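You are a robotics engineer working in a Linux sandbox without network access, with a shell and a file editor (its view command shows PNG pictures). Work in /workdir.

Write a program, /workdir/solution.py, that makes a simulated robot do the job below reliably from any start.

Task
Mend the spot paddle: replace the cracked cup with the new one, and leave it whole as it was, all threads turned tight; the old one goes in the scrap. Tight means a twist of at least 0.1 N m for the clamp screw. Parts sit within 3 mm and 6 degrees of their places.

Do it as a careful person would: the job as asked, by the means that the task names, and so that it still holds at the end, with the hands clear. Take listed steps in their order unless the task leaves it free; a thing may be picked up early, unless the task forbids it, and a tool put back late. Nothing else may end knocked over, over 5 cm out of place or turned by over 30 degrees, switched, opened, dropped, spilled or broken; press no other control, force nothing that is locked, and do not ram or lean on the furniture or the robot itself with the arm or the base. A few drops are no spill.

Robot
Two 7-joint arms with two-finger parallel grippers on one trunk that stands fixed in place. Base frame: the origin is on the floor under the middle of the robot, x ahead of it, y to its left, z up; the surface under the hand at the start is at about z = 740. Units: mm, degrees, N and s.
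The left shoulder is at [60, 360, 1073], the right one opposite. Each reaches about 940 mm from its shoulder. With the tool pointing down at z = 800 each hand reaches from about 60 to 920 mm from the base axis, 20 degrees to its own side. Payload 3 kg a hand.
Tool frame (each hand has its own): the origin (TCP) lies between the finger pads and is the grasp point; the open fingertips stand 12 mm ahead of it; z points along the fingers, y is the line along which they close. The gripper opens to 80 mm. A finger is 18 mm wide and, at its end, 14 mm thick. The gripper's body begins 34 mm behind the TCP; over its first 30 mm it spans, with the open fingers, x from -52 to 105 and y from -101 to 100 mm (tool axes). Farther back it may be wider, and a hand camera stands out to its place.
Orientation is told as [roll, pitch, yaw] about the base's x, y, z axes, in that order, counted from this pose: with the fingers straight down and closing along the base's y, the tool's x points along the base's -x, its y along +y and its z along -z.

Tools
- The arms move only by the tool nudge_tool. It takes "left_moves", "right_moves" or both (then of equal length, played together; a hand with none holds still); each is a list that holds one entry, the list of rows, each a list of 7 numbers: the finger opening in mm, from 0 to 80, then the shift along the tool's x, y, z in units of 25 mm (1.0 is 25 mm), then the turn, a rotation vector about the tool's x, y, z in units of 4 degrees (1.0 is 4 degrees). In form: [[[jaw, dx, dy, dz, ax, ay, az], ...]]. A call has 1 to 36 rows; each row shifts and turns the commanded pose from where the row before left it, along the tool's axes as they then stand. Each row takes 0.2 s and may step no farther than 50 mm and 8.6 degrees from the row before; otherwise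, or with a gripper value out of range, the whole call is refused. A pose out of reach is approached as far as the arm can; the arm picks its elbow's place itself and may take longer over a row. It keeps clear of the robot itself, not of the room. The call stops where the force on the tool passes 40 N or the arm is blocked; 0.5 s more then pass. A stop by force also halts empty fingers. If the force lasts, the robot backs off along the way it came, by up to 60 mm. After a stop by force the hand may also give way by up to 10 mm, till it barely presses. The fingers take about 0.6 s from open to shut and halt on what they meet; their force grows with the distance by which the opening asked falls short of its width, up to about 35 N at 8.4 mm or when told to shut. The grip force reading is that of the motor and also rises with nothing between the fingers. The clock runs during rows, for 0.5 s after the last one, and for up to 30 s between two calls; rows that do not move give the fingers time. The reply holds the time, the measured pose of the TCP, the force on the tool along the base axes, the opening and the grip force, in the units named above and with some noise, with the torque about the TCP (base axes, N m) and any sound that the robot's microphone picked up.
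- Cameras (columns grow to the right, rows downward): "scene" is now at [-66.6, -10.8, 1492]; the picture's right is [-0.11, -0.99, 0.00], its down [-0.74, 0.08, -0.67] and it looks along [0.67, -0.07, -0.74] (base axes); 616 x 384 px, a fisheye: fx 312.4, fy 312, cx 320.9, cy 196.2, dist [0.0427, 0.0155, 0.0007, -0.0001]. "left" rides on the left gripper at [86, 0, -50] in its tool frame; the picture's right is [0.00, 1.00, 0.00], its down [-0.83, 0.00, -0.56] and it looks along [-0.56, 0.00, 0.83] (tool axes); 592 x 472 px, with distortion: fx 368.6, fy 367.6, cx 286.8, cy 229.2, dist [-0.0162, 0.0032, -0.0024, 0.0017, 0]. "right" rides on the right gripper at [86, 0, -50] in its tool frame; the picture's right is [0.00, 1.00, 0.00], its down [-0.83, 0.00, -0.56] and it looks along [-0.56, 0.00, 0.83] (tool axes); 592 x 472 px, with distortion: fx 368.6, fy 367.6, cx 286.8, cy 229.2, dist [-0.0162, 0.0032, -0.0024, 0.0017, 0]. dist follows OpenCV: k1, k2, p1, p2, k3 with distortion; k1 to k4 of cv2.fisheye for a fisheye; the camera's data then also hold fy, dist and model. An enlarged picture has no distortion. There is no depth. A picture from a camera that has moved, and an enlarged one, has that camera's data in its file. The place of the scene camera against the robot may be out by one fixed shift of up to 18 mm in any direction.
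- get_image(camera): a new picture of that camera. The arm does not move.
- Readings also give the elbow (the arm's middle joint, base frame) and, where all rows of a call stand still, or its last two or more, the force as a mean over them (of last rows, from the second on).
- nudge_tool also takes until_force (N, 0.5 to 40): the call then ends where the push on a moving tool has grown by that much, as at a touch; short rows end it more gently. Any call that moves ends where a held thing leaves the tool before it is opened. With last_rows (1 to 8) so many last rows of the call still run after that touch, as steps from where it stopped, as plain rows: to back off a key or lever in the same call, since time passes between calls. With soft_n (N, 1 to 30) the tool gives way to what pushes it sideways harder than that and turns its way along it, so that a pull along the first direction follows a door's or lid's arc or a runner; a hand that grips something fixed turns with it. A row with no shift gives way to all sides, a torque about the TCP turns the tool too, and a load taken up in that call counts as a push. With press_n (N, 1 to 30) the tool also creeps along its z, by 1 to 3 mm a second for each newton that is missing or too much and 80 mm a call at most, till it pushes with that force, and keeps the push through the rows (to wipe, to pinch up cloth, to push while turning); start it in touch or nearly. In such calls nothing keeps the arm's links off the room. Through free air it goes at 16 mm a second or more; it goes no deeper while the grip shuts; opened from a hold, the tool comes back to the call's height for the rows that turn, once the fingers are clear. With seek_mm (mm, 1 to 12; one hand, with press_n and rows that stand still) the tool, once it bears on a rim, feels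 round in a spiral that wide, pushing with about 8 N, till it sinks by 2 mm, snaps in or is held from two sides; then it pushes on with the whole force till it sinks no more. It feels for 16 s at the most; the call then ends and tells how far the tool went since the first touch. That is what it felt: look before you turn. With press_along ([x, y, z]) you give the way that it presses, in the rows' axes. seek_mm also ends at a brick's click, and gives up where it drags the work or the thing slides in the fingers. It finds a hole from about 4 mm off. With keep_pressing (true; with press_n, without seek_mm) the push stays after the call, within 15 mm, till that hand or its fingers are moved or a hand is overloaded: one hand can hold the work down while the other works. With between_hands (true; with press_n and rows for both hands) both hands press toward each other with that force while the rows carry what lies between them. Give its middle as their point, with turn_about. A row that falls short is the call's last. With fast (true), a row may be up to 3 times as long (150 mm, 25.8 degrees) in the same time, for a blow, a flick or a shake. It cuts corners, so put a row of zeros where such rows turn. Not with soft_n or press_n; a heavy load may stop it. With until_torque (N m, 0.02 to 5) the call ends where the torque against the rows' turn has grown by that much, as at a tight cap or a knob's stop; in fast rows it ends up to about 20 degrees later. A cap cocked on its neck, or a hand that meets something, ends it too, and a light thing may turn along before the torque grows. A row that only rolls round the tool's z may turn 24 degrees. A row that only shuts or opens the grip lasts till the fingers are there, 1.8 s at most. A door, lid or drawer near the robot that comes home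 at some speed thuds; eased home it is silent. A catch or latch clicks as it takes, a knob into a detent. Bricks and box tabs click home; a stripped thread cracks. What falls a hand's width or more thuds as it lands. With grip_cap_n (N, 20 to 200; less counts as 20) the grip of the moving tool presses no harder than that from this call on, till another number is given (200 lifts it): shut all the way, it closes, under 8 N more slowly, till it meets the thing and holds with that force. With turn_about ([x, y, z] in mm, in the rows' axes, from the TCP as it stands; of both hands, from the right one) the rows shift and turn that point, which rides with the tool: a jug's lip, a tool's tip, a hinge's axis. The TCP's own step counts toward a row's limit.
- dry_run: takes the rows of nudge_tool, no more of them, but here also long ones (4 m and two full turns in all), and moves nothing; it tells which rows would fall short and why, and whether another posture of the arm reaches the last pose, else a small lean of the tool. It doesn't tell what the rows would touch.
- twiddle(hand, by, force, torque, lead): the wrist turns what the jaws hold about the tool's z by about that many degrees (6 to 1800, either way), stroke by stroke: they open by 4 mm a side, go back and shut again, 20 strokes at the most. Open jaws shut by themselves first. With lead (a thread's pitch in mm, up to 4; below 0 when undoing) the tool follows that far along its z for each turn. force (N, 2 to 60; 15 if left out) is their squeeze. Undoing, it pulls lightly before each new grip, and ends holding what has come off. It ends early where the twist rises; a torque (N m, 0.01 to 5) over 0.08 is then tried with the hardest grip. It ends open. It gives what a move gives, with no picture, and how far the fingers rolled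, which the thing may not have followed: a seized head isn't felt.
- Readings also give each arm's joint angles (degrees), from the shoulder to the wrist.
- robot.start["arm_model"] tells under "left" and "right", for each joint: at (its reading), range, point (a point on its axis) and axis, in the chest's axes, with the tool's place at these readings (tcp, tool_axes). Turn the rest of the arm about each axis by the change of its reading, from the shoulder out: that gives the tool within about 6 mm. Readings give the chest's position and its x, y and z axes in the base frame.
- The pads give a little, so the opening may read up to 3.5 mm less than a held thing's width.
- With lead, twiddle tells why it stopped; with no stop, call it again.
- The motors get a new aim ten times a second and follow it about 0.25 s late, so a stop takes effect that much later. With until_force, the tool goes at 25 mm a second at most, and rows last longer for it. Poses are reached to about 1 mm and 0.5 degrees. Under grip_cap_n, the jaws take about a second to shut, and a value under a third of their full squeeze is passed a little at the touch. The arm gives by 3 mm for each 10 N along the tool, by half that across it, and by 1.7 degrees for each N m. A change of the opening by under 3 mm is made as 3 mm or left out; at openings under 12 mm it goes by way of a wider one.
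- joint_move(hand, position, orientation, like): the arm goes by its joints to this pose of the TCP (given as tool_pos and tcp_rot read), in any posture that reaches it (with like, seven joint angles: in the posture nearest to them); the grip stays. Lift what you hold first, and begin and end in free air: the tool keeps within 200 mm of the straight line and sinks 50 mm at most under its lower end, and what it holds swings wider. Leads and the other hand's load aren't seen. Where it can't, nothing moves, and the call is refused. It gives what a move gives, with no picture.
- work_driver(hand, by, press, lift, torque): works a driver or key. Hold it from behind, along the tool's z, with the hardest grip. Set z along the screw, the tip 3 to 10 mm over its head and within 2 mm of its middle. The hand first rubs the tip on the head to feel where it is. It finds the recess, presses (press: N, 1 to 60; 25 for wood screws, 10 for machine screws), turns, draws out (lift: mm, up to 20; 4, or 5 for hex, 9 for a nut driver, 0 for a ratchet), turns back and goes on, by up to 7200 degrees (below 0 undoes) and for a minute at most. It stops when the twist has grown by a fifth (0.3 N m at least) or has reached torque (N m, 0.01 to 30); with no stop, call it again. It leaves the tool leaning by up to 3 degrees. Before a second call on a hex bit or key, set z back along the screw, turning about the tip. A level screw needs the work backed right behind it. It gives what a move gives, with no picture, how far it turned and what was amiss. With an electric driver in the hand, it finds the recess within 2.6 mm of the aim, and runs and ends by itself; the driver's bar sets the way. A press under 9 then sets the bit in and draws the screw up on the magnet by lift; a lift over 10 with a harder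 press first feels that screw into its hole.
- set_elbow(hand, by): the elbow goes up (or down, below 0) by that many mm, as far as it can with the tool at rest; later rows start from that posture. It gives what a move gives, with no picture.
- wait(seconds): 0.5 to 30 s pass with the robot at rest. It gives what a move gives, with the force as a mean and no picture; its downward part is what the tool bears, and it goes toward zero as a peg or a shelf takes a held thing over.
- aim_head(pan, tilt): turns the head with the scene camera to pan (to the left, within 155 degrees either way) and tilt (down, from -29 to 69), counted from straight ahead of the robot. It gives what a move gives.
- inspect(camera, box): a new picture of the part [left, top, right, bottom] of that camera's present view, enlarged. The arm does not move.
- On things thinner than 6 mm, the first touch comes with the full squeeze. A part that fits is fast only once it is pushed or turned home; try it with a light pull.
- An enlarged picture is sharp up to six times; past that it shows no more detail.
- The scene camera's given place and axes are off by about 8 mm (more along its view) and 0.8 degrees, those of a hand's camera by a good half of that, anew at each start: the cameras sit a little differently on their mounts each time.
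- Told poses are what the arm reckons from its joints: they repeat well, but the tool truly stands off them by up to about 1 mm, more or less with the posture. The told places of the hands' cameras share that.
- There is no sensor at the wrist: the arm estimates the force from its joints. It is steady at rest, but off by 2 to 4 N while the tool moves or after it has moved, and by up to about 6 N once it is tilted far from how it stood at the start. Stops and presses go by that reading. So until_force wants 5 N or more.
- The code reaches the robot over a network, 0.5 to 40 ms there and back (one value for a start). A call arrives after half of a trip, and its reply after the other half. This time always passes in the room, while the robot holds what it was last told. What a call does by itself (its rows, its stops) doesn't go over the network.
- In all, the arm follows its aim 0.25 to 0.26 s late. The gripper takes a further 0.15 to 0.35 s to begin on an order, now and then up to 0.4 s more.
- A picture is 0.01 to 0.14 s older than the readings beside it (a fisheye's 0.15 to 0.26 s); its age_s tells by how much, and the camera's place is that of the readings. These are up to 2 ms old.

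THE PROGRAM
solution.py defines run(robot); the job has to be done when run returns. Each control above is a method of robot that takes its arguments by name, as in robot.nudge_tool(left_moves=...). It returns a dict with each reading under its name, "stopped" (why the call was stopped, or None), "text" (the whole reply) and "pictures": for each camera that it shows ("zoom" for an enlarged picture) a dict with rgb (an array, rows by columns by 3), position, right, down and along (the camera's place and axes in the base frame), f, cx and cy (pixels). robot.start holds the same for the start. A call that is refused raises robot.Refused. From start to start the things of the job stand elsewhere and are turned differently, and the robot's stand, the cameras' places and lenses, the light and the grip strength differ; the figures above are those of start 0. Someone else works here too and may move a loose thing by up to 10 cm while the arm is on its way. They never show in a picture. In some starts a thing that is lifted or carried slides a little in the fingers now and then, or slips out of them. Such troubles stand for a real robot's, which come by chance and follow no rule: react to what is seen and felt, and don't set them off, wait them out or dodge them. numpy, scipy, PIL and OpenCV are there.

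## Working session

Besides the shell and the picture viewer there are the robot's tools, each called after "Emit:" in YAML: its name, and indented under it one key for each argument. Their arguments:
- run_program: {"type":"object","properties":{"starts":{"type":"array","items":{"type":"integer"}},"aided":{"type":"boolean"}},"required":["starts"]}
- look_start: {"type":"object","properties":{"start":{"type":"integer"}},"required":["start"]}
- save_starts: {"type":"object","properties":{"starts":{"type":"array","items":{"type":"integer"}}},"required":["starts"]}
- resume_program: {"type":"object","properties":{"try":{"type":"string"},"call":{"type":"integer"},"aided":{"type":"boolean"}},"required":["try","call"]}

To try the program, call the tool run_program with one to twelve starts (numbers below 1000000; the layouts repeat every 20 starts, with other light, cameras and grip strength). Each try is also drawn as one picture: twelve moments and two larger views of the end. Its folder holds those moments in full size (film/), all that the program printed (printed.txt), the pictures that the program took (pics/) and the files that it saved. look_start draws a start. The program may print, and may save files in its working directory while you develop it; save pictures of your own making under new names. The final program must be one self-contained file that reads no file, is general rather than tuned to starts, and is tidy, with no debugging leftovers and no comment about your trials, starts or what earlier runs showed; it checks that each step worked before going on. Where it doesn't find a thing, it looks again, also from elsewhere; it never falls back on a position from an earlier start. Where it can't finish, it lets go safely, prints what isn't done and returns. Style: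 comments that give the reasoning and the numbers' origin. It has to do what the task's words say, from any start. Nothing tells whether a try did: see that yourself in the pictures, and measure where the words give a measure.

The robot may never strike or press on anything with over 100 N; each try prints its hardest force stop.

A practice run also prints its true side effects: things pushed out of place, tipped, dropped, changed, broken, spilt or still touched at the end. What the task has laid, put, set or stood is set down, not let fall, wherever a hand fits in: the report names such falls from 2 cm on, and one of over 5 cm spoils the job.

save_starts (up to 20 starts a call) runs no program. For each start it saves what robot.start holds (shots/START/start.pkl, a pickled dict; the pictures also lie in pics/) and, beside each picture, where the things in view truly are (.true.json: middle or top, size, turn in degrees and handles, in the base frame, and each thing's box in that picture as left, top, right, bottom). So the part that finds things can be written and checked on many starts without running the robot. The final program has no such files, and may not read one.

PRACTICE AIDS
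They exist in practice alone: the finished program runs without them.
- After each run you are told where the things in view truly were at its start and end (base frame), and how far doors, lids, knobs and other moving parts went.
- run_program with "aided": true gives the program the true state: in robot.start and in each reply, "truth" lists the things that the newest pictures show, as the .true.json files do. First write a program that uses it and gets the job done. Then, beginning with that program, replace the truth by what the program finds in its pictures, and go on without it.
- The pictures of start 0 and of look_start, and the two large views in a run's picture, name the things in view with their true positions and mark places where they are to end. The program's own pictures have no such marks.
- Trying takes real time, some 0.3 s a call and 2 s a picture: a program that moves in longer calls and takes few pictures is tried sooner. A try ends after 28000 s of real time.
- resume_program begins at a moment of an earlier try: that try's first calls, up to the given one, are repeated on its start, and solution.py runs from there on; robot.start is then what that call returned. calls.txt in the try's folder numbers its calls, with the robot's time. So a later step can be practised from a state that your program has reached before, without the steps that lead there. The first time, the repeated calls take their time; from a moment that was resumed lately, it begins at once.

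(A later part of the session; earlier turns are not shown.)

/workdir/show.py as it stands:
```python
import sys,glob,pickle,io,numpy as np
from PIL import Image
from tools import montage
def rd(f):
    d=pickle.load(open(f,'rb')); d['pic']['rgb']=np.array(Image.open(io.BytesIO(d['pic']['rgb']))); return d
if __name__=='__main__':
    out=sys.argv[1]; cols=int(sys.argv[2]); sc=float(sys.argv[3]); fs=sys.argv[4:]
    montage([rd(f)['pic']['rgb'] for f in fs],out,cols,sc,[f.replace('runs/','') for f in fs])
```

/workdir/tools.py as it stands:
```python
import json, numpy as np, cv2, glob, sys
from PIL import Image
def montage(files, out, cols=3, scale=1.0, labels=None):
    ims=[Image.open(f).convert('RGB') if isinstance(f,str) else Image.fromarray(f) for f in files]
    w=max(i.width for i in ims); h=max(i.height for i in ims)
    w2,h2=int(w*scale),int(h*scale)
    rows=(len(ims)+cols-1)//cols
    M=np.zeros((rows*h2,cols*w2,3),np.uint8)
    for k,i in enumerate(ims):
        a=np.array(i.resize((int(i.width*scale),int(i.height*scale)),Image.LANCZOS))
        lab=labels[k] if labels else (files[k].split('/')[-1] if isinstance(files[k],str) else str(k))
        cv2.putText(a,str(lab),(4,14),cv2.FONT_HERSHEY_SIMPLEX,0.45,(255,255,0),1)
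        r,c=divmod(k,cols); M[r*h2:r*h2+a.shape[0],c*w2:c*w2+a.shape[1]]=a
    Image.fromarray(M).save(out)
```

View /workdir/tmp/m.png

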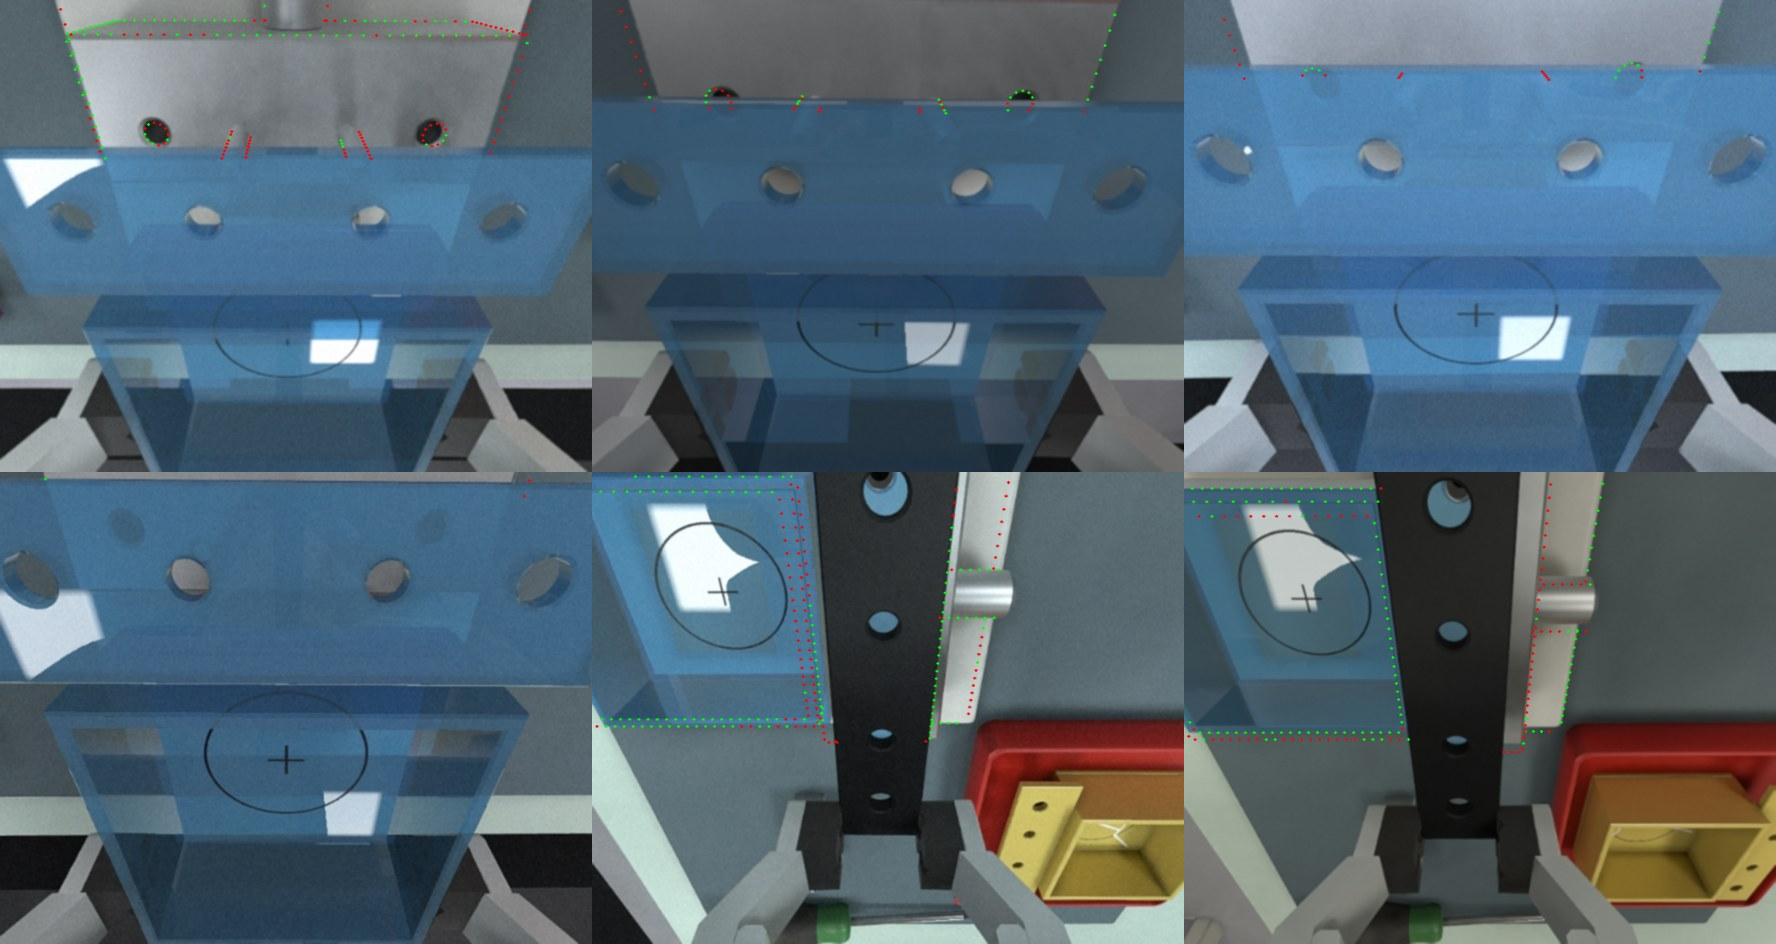

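```bash
cd /workdir && cat dev.py | head -60; cat t11.py; df -h /workdir | tail -1; nproc; grep -c "find left new cup" runs/0[23][0-9]_*/log.txt 2>/dev/null | grep -v ":0"
```

```text
import sys,glob,pickle,io,os,time,numpy as np,types,cv2
from PIL import Image
from tools import montage
from show import rd
np.set_printoptions(suppress=True,linewidth=200,precision=2)
def build(files):
    src=''.join(open('/workdir/src/'+f).read() for f in files); open('/workdir/tmp/SRC.py','w').write(src); m=types.ModuleType('S'); sys.modules['S']=m; exec(compile(src,'/workdir/tmp/SRC.py','exec'),m.__dict__); return m
S=build([f for f in sorted(os.listdir('/workdir/src'),key=lambda f:f.replace('b_parts','b_z')) if f[0] in 'abcde' and f.endswith('.py')]); globals().update({k:v for k,v in S.__dict__.items() if not k.startswith('__')})
def pic(run,label):
    f=glob.glob(f'{run}/???_{label}.pkl'); return rd(sorted(f)[-1]) if f else None
RUNS=['runs/023_start100']+sorted(glob.glob('runs/024_*'))
def tcp(d):
    h=d['cam']; T=np.eye(4); T[:3,:3]=Rotation.from_euler('xyz',d['read'][h+'_tcp_rot'],degrees=True).as_matrix(); T[:3,3]=d['read'][h+'_tool_pos']; return T@DOWN
def told(p):
    T=np.eye(4); T[:3,:3]=Rotation.from_matrix(np.c_[p['right'],p['down'],p['along']]).as_matrix(); T[:3,3]=p['position']; return T
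def truth(d,name):
    OFF={'spot paddle board':(0,0,8),'paddle carrier':(28,0,0),'screw cover':(0,0,0),'clamp bar':(0,0,0),'rubber pad strip':(0,0,0),'new cup':(40.5,0,23),'cracked cup':(40.5,0,23),'red scrap tray':(0,0,0)}
    t=[t for t in d['truth'] if t['name']==name]
    if not t: return None
    t=t[0]; return pose(*t['centre'][:2],t['foot_top_z'][0],t['yaw']+90)@pose(*OFF[name])
def mkview(d,mount=None,cast=(0,0,0)):
    T=tcp(d); gap=d['read'][d['cam']+'_finger_gap']; v=View(d['pic'],told(d['pic']) if mount is None else T@mount,hand(gap).at(T),cast); v.tool=T; v.gap=gap; return v
def draw(view,items,around=None,k=1,reach=2):
    im=cv2.resize(np.clip(view.rgb,0,255).astype('uint8'),None,fx=k,fy=k,interpolation=cv2.INTER_CUBIC)
    for shape,T in items:
        e=view.shown(shape,T,around or Shape()).edges
        if not len(e): continue
        uv=view.pixels(e[:,:3],T); f,ac,w=view.match(e,T,reach); ok=(norm(f-uv,axis=1)<1.2)&(w>.1)
        for u,o in zip(uv,ok): cv2.circle(im,tuple(np.round((u*k+(k-1)/2)*16).astype(int)),18,(0,255,0) if o else (255,0,0),-1,cv2.LINE_AA,4)
    return im
OLD,NEW,STRIP,BAR=cup(YELLOW),cup(BLUE),slat(5,BLACK),slat(9,STEEL)
def assembly(names):
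    return CARRIER+union(s.at(T) for n,s,T in (('old',OLD,pose(z=41)),('new',NEW,pose(z=41)),('strip',STRIP,pose(z=44)),('bar',BAR,pose(z=49)),('s1',SCREW,pose(0,36,58)),('s2',SCREW,pose(0,-36,58)),('cover',COVER,pose(z=59))) if n in names)
def unflat(f): return Shape(*f)
def load(f):
    d=pickle.load(open(f,'rb')); vs=[]
    for p,P,h,c in d['views']:
        p=dict(p); p['rgb']=np.array(Image.open(io.BytesIO(p['rgb']))); vs.append(View(p,P,unflat(h),c))
    d['views']=vs
    for k in 'shape','around':
        if k in d: d[k]=unflat(d[k])
    return d
NAMES={'carrier': 'paddle carrier', 'scrap tray': 'red scrap tray', 'pad strip': 'rubber pad strip', 'left screw': 'clamp screw', 'right screw': 'clamp screw'}
SHAPES={'screw cover':COVER,'clamp bar':BAR,'pad strip':STRIP,'cracked cup':OLD,'new cup':NEW,'left screw':SCREW,'right screw':SCREW,'scrap tray':TRAY}
def tcentre(tr,name,near):
    c=[t for t in tr if t['name']==NAMES.get(name,name) and 'centre' in t]
    return min(c,key=lambda t:norm(near-t['centre'])) if c else None
# in-hand fits against the truth
from dev import *
cal=pickle.load(open('tmp/cal.pkl','rb')); D=[]
G={'screw cover':pose(0,0,14,-90)@DOWN,'clamp bar':pose(0,0,16.5,-90)@DOWN,'pad strip':pose(0,-46,12.9,-90)@DOWN,'cracked cup':pose(-55,0,6,180)@DOWN,'new cup':pose(-55,0,6,180)@DOWN,'left screw':pose(0,0,12.9,90)@DOWN}
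for run in RUNS:
    for lab,n in dict(coverover='screw cover',cover2high='screw cover',barover='clamp bar',bar2high='clamp bar',stripover='pad strip',strip2high='pad strip',oldover='cracked cup',newhigh='new cup',un1overz='left screw',in1overz='left screw').items():
        d=pic(run,lab)
        if d is None or d['read'][d['cam']+'_finger_gap']<5: continue
        M,C,B,cast=cal[run,d['cam']]; D.append((run[-3:]+lab,n,View(d['pic'],M,hand(round(d['read'][d['cam']+'_finger_gap'])),cast),G[n],tcp(d),d['truth']))
for f in sorted(glob.glob('runs/027*/d*held*.pkl')):
    d=load(f); D.append((f[14:22],d['name'],d['views'][0],d['old'],d['tool'],d['truth']))
PV=np.array([0,0,8.])
def A(sh,T,v): return refine(sh,T,[v],[.8,.4,2.5,.7,4,.7],Shape(),PV)
def B(sh,T,v): return refine(sh,T,[v],[.5,.4,1.5,.5,3,.5],Shape(),PV)
def W(sh,T,v): return refine(sh,T,[v],[3,.5,4,1,8,1],Shape(),PV)
R={}
for tag,n,v,g,tool,tr in D:
    sh=SHAPES[n]; row=[]
    for k,f in dict(prior=lambda sh,T,v:T,A=A,B=B,W=W).items():
        T=f(sh,inv(g),v); t=tcentre(tr,n,carry(tool@T,sh.middle))
        if t is None: break
        e=tool[:3,:3].T@(carry(tool@T,sh.middle)-t['centre']); s=support(sh,T,[v],Shape())[0]; r=np.r_[e,tilt(tool@T)-t['tilt'],s]; R.setdefault((n.split()[-1],k),[]).append(r); row.append(r)
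    if row and (norm(row[1][:2])>1.4 or row[1][4]<.65): print(tag,t['tilt'],*[r.round(1) for r in row])
for k,v in sorted(R.items()): v=np.array(v); print(k,len(v),'med',np.median(v,0),'sd',v.std(0)[:4],'max',abs(v).max(0)[:4])
/dev/vda        252G  3.8G   78G   5% /
2
runs/027_start124/log.txt:1
runs/028_start124/log.txt:1
runs/031_start142/log.txt:1
runs/031_start144/log.txt:1
```

```bash
cd /workdir && cat mk.sh && wc -l src/*.py && cat src/a_geometry.py src/b_shapes.py src/b_parts.py
```

```text
#!/bin/bash
# mk.sh [extra dev files]: assemble solution.py
cd /workdir/src; cat a_geometry.py b_shapes.py b_parts.py c_vision.py d_arm.py e_job.py "$@" > ../solution.py; cd ..; python -m py_compile solution.py && wc -l solution.py
   88 src/a_geometry.py
  132 src/b_parts.py
  117 src/b_shapes.py
  264 src/c_vision.py
  168 src/d_arm.py
  488 src/e_job.py
   87 src/x_dev.py
 1344 total
"""Mend the spot paddle: put the new cup in place of the cracked one.

Cover, screws, clamp bar and pad strip come off the carrier's two pins, the
cups are changed, and all goes back in reverse order.  The left hand moves the
flat parts and the new cup; the right one turns the screws with its finger tips
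and scraps the old cup.  Things are found by laying their shapes over the hand
cameras' pictures: before each grasp, in the hand, and after letting go.

Units are mm, degrees and N.  Poses are 4 x 4 matrices.
"""
from dataclasses import dataclass
from functools import lru_cache
from itertools import product

import cv2
import numpy as np
from scipy.optimize import least_squares
from scipy.spatial.transform import Rotation


class Mishap(Exception):
    """A step did not work, but may when tried again."""


class Trouble(Exception):
    """The job cannot go on."""


# ------------------------------------------------------------------ geometry

inv, norm = np.linalg.inv, np.linalg.norm
random = np.random.default_rng(0)
SAME, STILL = np.eye(4), np.zeros(6)
DOWN = np.diag([-1.0, 1.0, -1.0, 1.0])  # the tool at roll, pitch, yaw = 0


def nudge(v):
    """The pose of a shift v[:3] and a rotation vector v[3:], or a stack of them."""
    v = np.array(v, float)
    T = np.zeros(v.shape[:-1] + (4, 4))
    T[..., :3, :3] = Rotation.from_rotvec(v[..., 3:], degrees=True).as_matrix()
    T[..., :3, 3], T[..., 3, 3] = v[..., :3], 1
    return T


def as_nudge(T):
    return np.r_[T[:3, 3], Rotation.from_matrix(T[:3, :3]).as_rotvec(degrees=True)]


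def pose(x=0.0, y=0.0, z=0.0, yaw=0.0):
    return nudge([x, y, z, 0, 0, yaw])


def turn(x=0.0, y=0.0, z=0.0):
    return nudge([0, 0, 0, x, y, z])


def raised(T, dz):
    return pose(z=dz) @ T


def carry(T, points):
    return points @ T[:3, :3].T + T[:3, 3]


def heading(T):
    """The yaw, read from the y axis, which stays level when a tool pitches."""
    return np.degrees(np.arctan2(-T[0, 1], T[1, 1]))


def tilt(T):
    """The angle between the pose's z axis and the upright."""
    return np.degrees(np.arccos(np.clip(T[2, 2], -1, 1)))


def level(T):
    """The pose stood upright on the board."""
    return pose(*T[:2, 3], BOARD_TOP, heading(T))


def wrap(angle):
    return (angle + 180) % 360 - 180


def apart(A, B):
    """The distance and the angle between two poses."""
    v = as_nudge(inv(A) @ B)
    return norm(v[:3]), norm(v[3:])


# -------------------------------------------------------------------- shapes

class Shape:
    """What a thing shows and what it hides, in its own frame.

    A row of `edges` is a point, the edge's direction there, the normals of
    the two faces that meet in it, and 1 if it shows only as an outline.
    A row of `spots` is a point on a face, its normal and its colour.
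    `solids` are boxes, each a pose and three half sizes.
    """

    def __init__(self, edges=(), spots=(), solids=()):
        self.edges = np.reshape(edges, (-1, 13))
        self.spots = np.reshape(spots, (-1, 7))
        self.solids = list(solids)

    def __add__(self, other):
        return Shape(np.r_[self.edges, other.edges], np.r_[self.spots, other.spots], self.solids + other.solids)

    def at(self, T):
        def moved(rows):
            vectors = rows[:, :-1].reshape(-1, 3) @ T[:3, :3].T
            rows = np.c_[vectors.reshape(len(rows), rows.shape[1] - 1), rows[:, -1]]
            rows[:, :3] += T[:3, 3]
            return rows
        return Shape(moved(self.edges), moved(self.spots), [(T @ S, half) for S, half in self.solids])

    @property
    def points(self):
        return self.edges[:, :3]

    @property
    def middle(self):
        return (self.points.min(0) + self.points.max(0)) / 2

    def distances(self, points):
        """How far each point is outside the solids; below 0 inside."""
        return np.min([np.max(abs(carry(inv(S), points)) - half, axis=1) for S, half in self.solids], axis=0)

    def room(self, other):
        """The least gap between two shapes; below 0 where they overlap."""
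        return min(self.distances(other.points).min(initial=np.inf), other.distances(self.points).min())

    def outside(self):
        """The shape without what is buried in it."""
        def free(points, ways):
            return np.all([self.distances(points + reach * ways) > 0 for reach in (1.5, 4, 8, 12)], axis=0)
        return Shape(self.edges[free(self.points, self.edges[:, 6:9] + self.edges[:, 9:12])],
                     self.spots[free(self.spots[:, :3], self.spots[:, 3:6])], self.solids)


def union(shapes):
    return sum(shapes, Shape())


def spread(low, high, step):
    """Points about `step` apart that keep half a step off both ends."""
    count = max(2, round((high - low) / step))
    return low + (np.arange(count) + 0.5) * (high - low) / count


def box(x, y, z, colour=None, rounded=0.0, step=3.0):
    low, high = np.transpose([x, y, z]).astype(float)
    middle, half, axes = (low + high) / 2, (high - low) / 2, np.eye(3)
    # A rounded edge has no crease to see; three outlines stand in for it.
    sectors = np.radians([(0, 30), (30, 60), (60, 90)] if rounded else [(0, 90)])
    edges, spots = [], []
    for i, j, k in (0, 1, 2), (1, 2, 0), (2, 0, 1):
        for a, b in product((axes[j], -axes[j]), (axes[k], -axes[k])):
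            for first, last in sectors:
                n1, n2, out = (a * np.cos(t) + b * np.sin(t) for t in (first, last, (first + last) / 2))
                corner = middle + (a + b) * (half - rounded) + out * rounded
                edges += [np.r_[corner + axes[i] * s, axes[i], n1, n2, rounded > 0]
                          for s in spread(rounded - half[i], half[i] - rounded, step)]
        if colour is not None and min(half[j], half[k]) > 4:
            spots += [np.r_[middle + n * half + axes[j] * s + axes[k] * t, n, colour] for n in (axes[i], -axes[i])
                      for s in spread(-half[j], half[j], 3 * step) for t in spread(-half[k], half[k], 3 * step)]
    return Shape(edges, spots, [(pose(*middle), half - 0.2 * rounded)])


def tub(x, y, z, wall, colour, step=3.0):
    """A box that is open at the top."""
    outer = box(x, y, z, colour, step=step)
    (x0, x1), (y0, y1) = np.add([x, y], [wall, -wall])
    rim = box((x0, x1), (y0, y1), z, step=step).edges
    rim = rim[np.isclose(rim[:, 2], z[1])]
    rim[:, 6:12] = 0, 0, 1, 0, 0, 1
    sides = (x, y, (z[0], z[0] + wall)), ((x[0], x0), y, z), ((x1, x[1]), y, z), (x, (y[0], y0), z), (x, (y1, y[1]), z)
    outer.spots[outer.spots[:, 5] > 0, 2] = z[0] + wall  # from the lid to the floor
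    return Shape(np.r_[outer.edges, rim], outer.spots, [box(*side, step=99).solids[0] for side in sides])


def spokes(count):
    angles = np.arange(count) * 2 * np.pi / count
    return np.c_[np.cos(angles), np.sin(angles), 0 * angles]


def ring(x, y, z, radius, facing=1):
    """The rim of a hole in a face that looks up (or down)."""
    up = np.array([0, 0, facing])
    return Shape([np.r_[[x, y, z] + radius * out, np.cross(up, out), up, up, 0] for out in spokes(12)])


def rod(x, y, z, radius, step=2.0):
    """The outline of an upright cylinder."""
    rays = spokes(20)
    edges = [np.r_[[x, y, height] + radius * (a + b) / norm(a + b), 0, 0, 1, a, b, 1]
             for a, b in zip(rays, np.roll(rays, 1, 0)) for height in spread(*z, step)]
    return Shape(edges, solids=[(pose(x, y, np.mean(z)), np.array([0.75 * radius, 0.75 * radius, np.ptp(z) / 2]))])


def disc(x, y, z, radius, facing=1):
    """The rim of a cylinder's end."""
    up = np.array([0, 0, facing])
    return Shape([np.r_[[x, y, z] + radius * out, np.cross(up, out), up, out, 0] for out in spokes(20)])


# ------------------------------------------------- the parts, as they measure

# A colour is log(red / green), log(blue / green) and log(brightness), then how
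# far each of them strays with light, shade and gloss.
SLATE, WHITE, STEEL, BLACK, PURPLE, YELLOW, BLUE, RED = range(8)
COLOURS = np.array([(-0.12, 0.03, 4.50, 0.09, 0.09, 0.7), (0.01, -0.04, 4.95, 0.10, 0.11, 0.7),
                    (0.01, -0.03, 4.70, 0.09, 0.13, 0.9), (0.00, 0.00, 3.50, 0.15, 0.15, 0.6),
                    (0.38, 0.26, 4.35, 0.30, 0.27, 0.9), (0.14, -0.65, 4.55, 0.22, 0.45, 1.0),
                    (-0.39, 0.20, 4.45, 0.21, 0.20, 0.9), (1.05, -0.09, 4.25, 0.80, 0.30, 1.0)])

BOARD_TOP = 748  # an 8 mm board on the table at z = 740
PIN_TOP = 63     # above the carrier's foot
PIN_Y, SCREW_Y = 14, 36  # from the middle of the stack


def holes(z, facing=1):
    return union(ring(0, side * y, z, radius, facing) for side in (1, -1) for y, radius in ((PIN_Y, 3.0), (SCREW_Y, 3.5)))


def slat(thickness, colour):
    return box((-11, 11), (-50, 50), (0, thickness), colour) + holes(thickness) + holes(0, -1)


def cup(colour):
    return box((-17, 11), (-50, 50), (0, 3), colour) + holes(3) + holes(0, -1) + tub((-93, -17), (-36, 36), (-22.7, 11), 3, colour)


@lru_cache(None)
def hand(gap):
    """Fingers, body, the box on its back and the camera, in the tool's frame."""
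    finger = box((-9.5, 9.5), (0, 14), (-12, 12), step=4) + box((-11, 11), (2, 26), (-35, -12), step=6)
    return (union(finger.at(turn(z=a) @ pose(y=gap / 2)) for a in (0, 180)) + box((-26, 26), (-101, 101), (-110, -34), step=8)
            + box((-56, -26), (-20, 20), (-90, -45), step=12) + box((66, 110), (-20, 20), (-90, -36), step=12))


# Each part of the stack has its origin on its underside, between the pins.
CARRIER = (box((-103, 47), (-70, 70), (0, 8.5), WHITE, rounded=3.5, step=4) + box((-15, 23), (-52, 52), (8.5, 41), STEEL)
           + rod(0, 0, (23, 45), 8, step=3).at(nudge([0, 0, 24, 0, 90, 0]))
           + union(rod(0, side * PIN_Y, (41, PIN_TOP - 1), 2.5) + ring(0, side * PIN_Y, PIN_TOP, 1.7) + ring(0, side * SCREW_Y, 41, 3)
                   for side in (1, -1)))
SKIRT = box((-11, 11), (-50, 50), (0, 8), PURPLE)  # of the cover, whose rounded cap hides the skirt's upper edges
COVER = Shape(SKIRT.edges[SKIRT.points[:, 2] < 8], SKIRT.spots, SKIRT.solids) + box((-11, 11), (-50, 50), (8, 12), PURPLE, rounded=1.5)
SCREW = (rod(0, 0, (0, 2.5), 5.5, step=1.2) + disc(0, 0, 4, 4.35) + disc(0, 0, 2.5, 5.5) + disc(0, 0, 0, 5.5, -1)
         + rod(0, 0, (-21.8, 0), 3) + disc(0, 0, -21.8, 3, -1) + disc(0, 0, -22.8, 2.2, -1)
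         + Shape(spots=[np.r_[0, 0, z, n, STEEL] for z in (-20, -15, -10, -5, 2) for n in spokes(4)]))
TRAY = tub((-69.6, 69.6), (-69.6, 69.6), (0, 24.7), 2.3, RED, step=5)

# The board, from the middle of its top, bears a stand with two holes for the
# screws, three pairs of rests for the flat parts, and two ledges for cups.
BOARD = (box((-170, 170), (-290, 290), (-8, 0), rounded=2.3, step=10)
         + Shape(spots=[(x, y, 0, 0, 0, 1, SLATE) for x in range(-150, 50, 40) for y in (-110, -90, 90, 110, 130)]))
STAND_AT, STAND_HOLES = pose(-70, -157.5), [pose(0, side * 22.5, 25) for side in (1, -1)]
STAND = box((-8.5, 8.5), (-31.1, 31.1), (0, 25), STEEL) + union(ring(0, 0, 0, 3.3).at(hole) for hole in STAND_HOLES)
RESTS = [pose(x, 190, 8) for x in (-122, -65, -8)]
FITTINGS = (union(box((-11, 11), (y - 4, y + 4), (-8, 0), step=4).at(rest) for rest in RESTS for y in (-25, 25))
            + union(box((144.5, 156.5), (y - 30, y + 30), (0, 22.7), step=4) for y in (30, 200)))
CARRIER_AT = pose(-30)
# The leaflet leans back by 36 degrees behind the board; this is as near as it may stand.
LEAFLET = box((0, 20), (-265, 265), (0, 330), step=20).at(nudge([185, 0, -8, 0, 36, 0]))
TABLE = Shape(solids=[(pose(z=BOARD_TOP - 58), np.array([2000, 2000, 50]))])


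@dataclass(eq=False)
class Grip:
    tool: np.ndarray  # the tool's pose in the thing's frame
    opening: int      # of the fingers as they come and go
    width: float      # of what they shut on


@dataclass(eq=False)
class Thing:
    name: str
    shape: Shape
    grips: list = ()         # the best first
    twins: list = (SAME,)    # turns that leave it looking the same
    lies: list = (SAME,)     # the attitudes that it can come to rest in
    seat: np.ndarray = None  # its place on the carrier
    pose: np.ndarray = None  # while it is loose
    place: "Place" = None    # while it sits on pins or in a hole, and so goes with their base
    lost: bool = False       # dropped, or not where it was thought to be

    @property
    def where(self):
        return self.place.pose if self.place else self.pose

    def loosen(self):
        self.pose, self.place = self.where, None


@dataclass(eq=False)
class Place:
    base: Thing
    offset: np.ndarray
    depth: float = 0   # how far the thing has to be let in, over pins or into a hole
    play: float = 2.5  # how far off it may end
    fall: float = 0.7  # how far above its place it is let go, to spare the arm a knock

    @property
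    def pose(self):
        return self.base.pose @ self.offset

    def holds(self, thing):
        """Whether the thing is there.  Those set aside may as well lie 8 mm lower, beside their rests."""
        middle = thing.shape.middle
        off = carry(inv(self.pose) @ thing.where, middle) - middle
        return norm(off[:2]) < self.play and abs(off[2]) < min(self.play, 11) and tilt(thing.where) < min(2 * self.play, 12)


def spins(count):
    return [turn(z=angle) for angle in sorted(wrap(np.arange(count) * 360 / count), key=abs)]


def flat_part(name, shape, seat, tips, along, opening=34):
    """The fingers come down to `tips` above its underside, at one of these places along it."""
    grips = [Grip(spin @ pose(0, y, 12 + z, -90) @ DOWN, opening, 22) for z in tips for y in along for spin in spins(2)]
    return Thing(name, shape, grips, spins(2), [turn(y=angle) for angle in (0, 0, 0, 90, 180, 270)], pose(z=seat))


def cup_part(name, colour):
    """It is taken across its box, or else by one of its walls."""
    grips = [Grip(pose(x, 0, z, yaw) @ DOWN, 80, 72) for yaw in (180, 0) for z in (6, 14) for x in (-55, -35, -75)]
    grips += [Grip(pose(x, y, 12, yaw + half) @ DOWN, 16, 3) for half in (0, 180)
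              for x, y, yaw in ((-55, 34.5, 180), (-55, -34.5, 180), (-91.5, 0, 90))]
    return Thing(name, cup(colour), grips, lies=[SAME] * 3 + [turn(x=90), turn(x=-90), turn(x=180), turn(y=-90)], seat=pose(z=41))


def screw_part(name, side):
    """It is taken by its head: deeply where that stands proud, else with the very tips, one of which can feel the stand."""
    grips = [Grip(spin @ pose(0, 0, z, yaw) @ DOWN, 18, 11) for z, yaw in ((9.5, 90), (12.9, 0)) for spin in spins(8)]
    return Thing(name, SCREW, grips, spins(8), [turn(x=84)] * 4 + [turn(x=180)], pose(0, side * SCREW_Y, 58))
```

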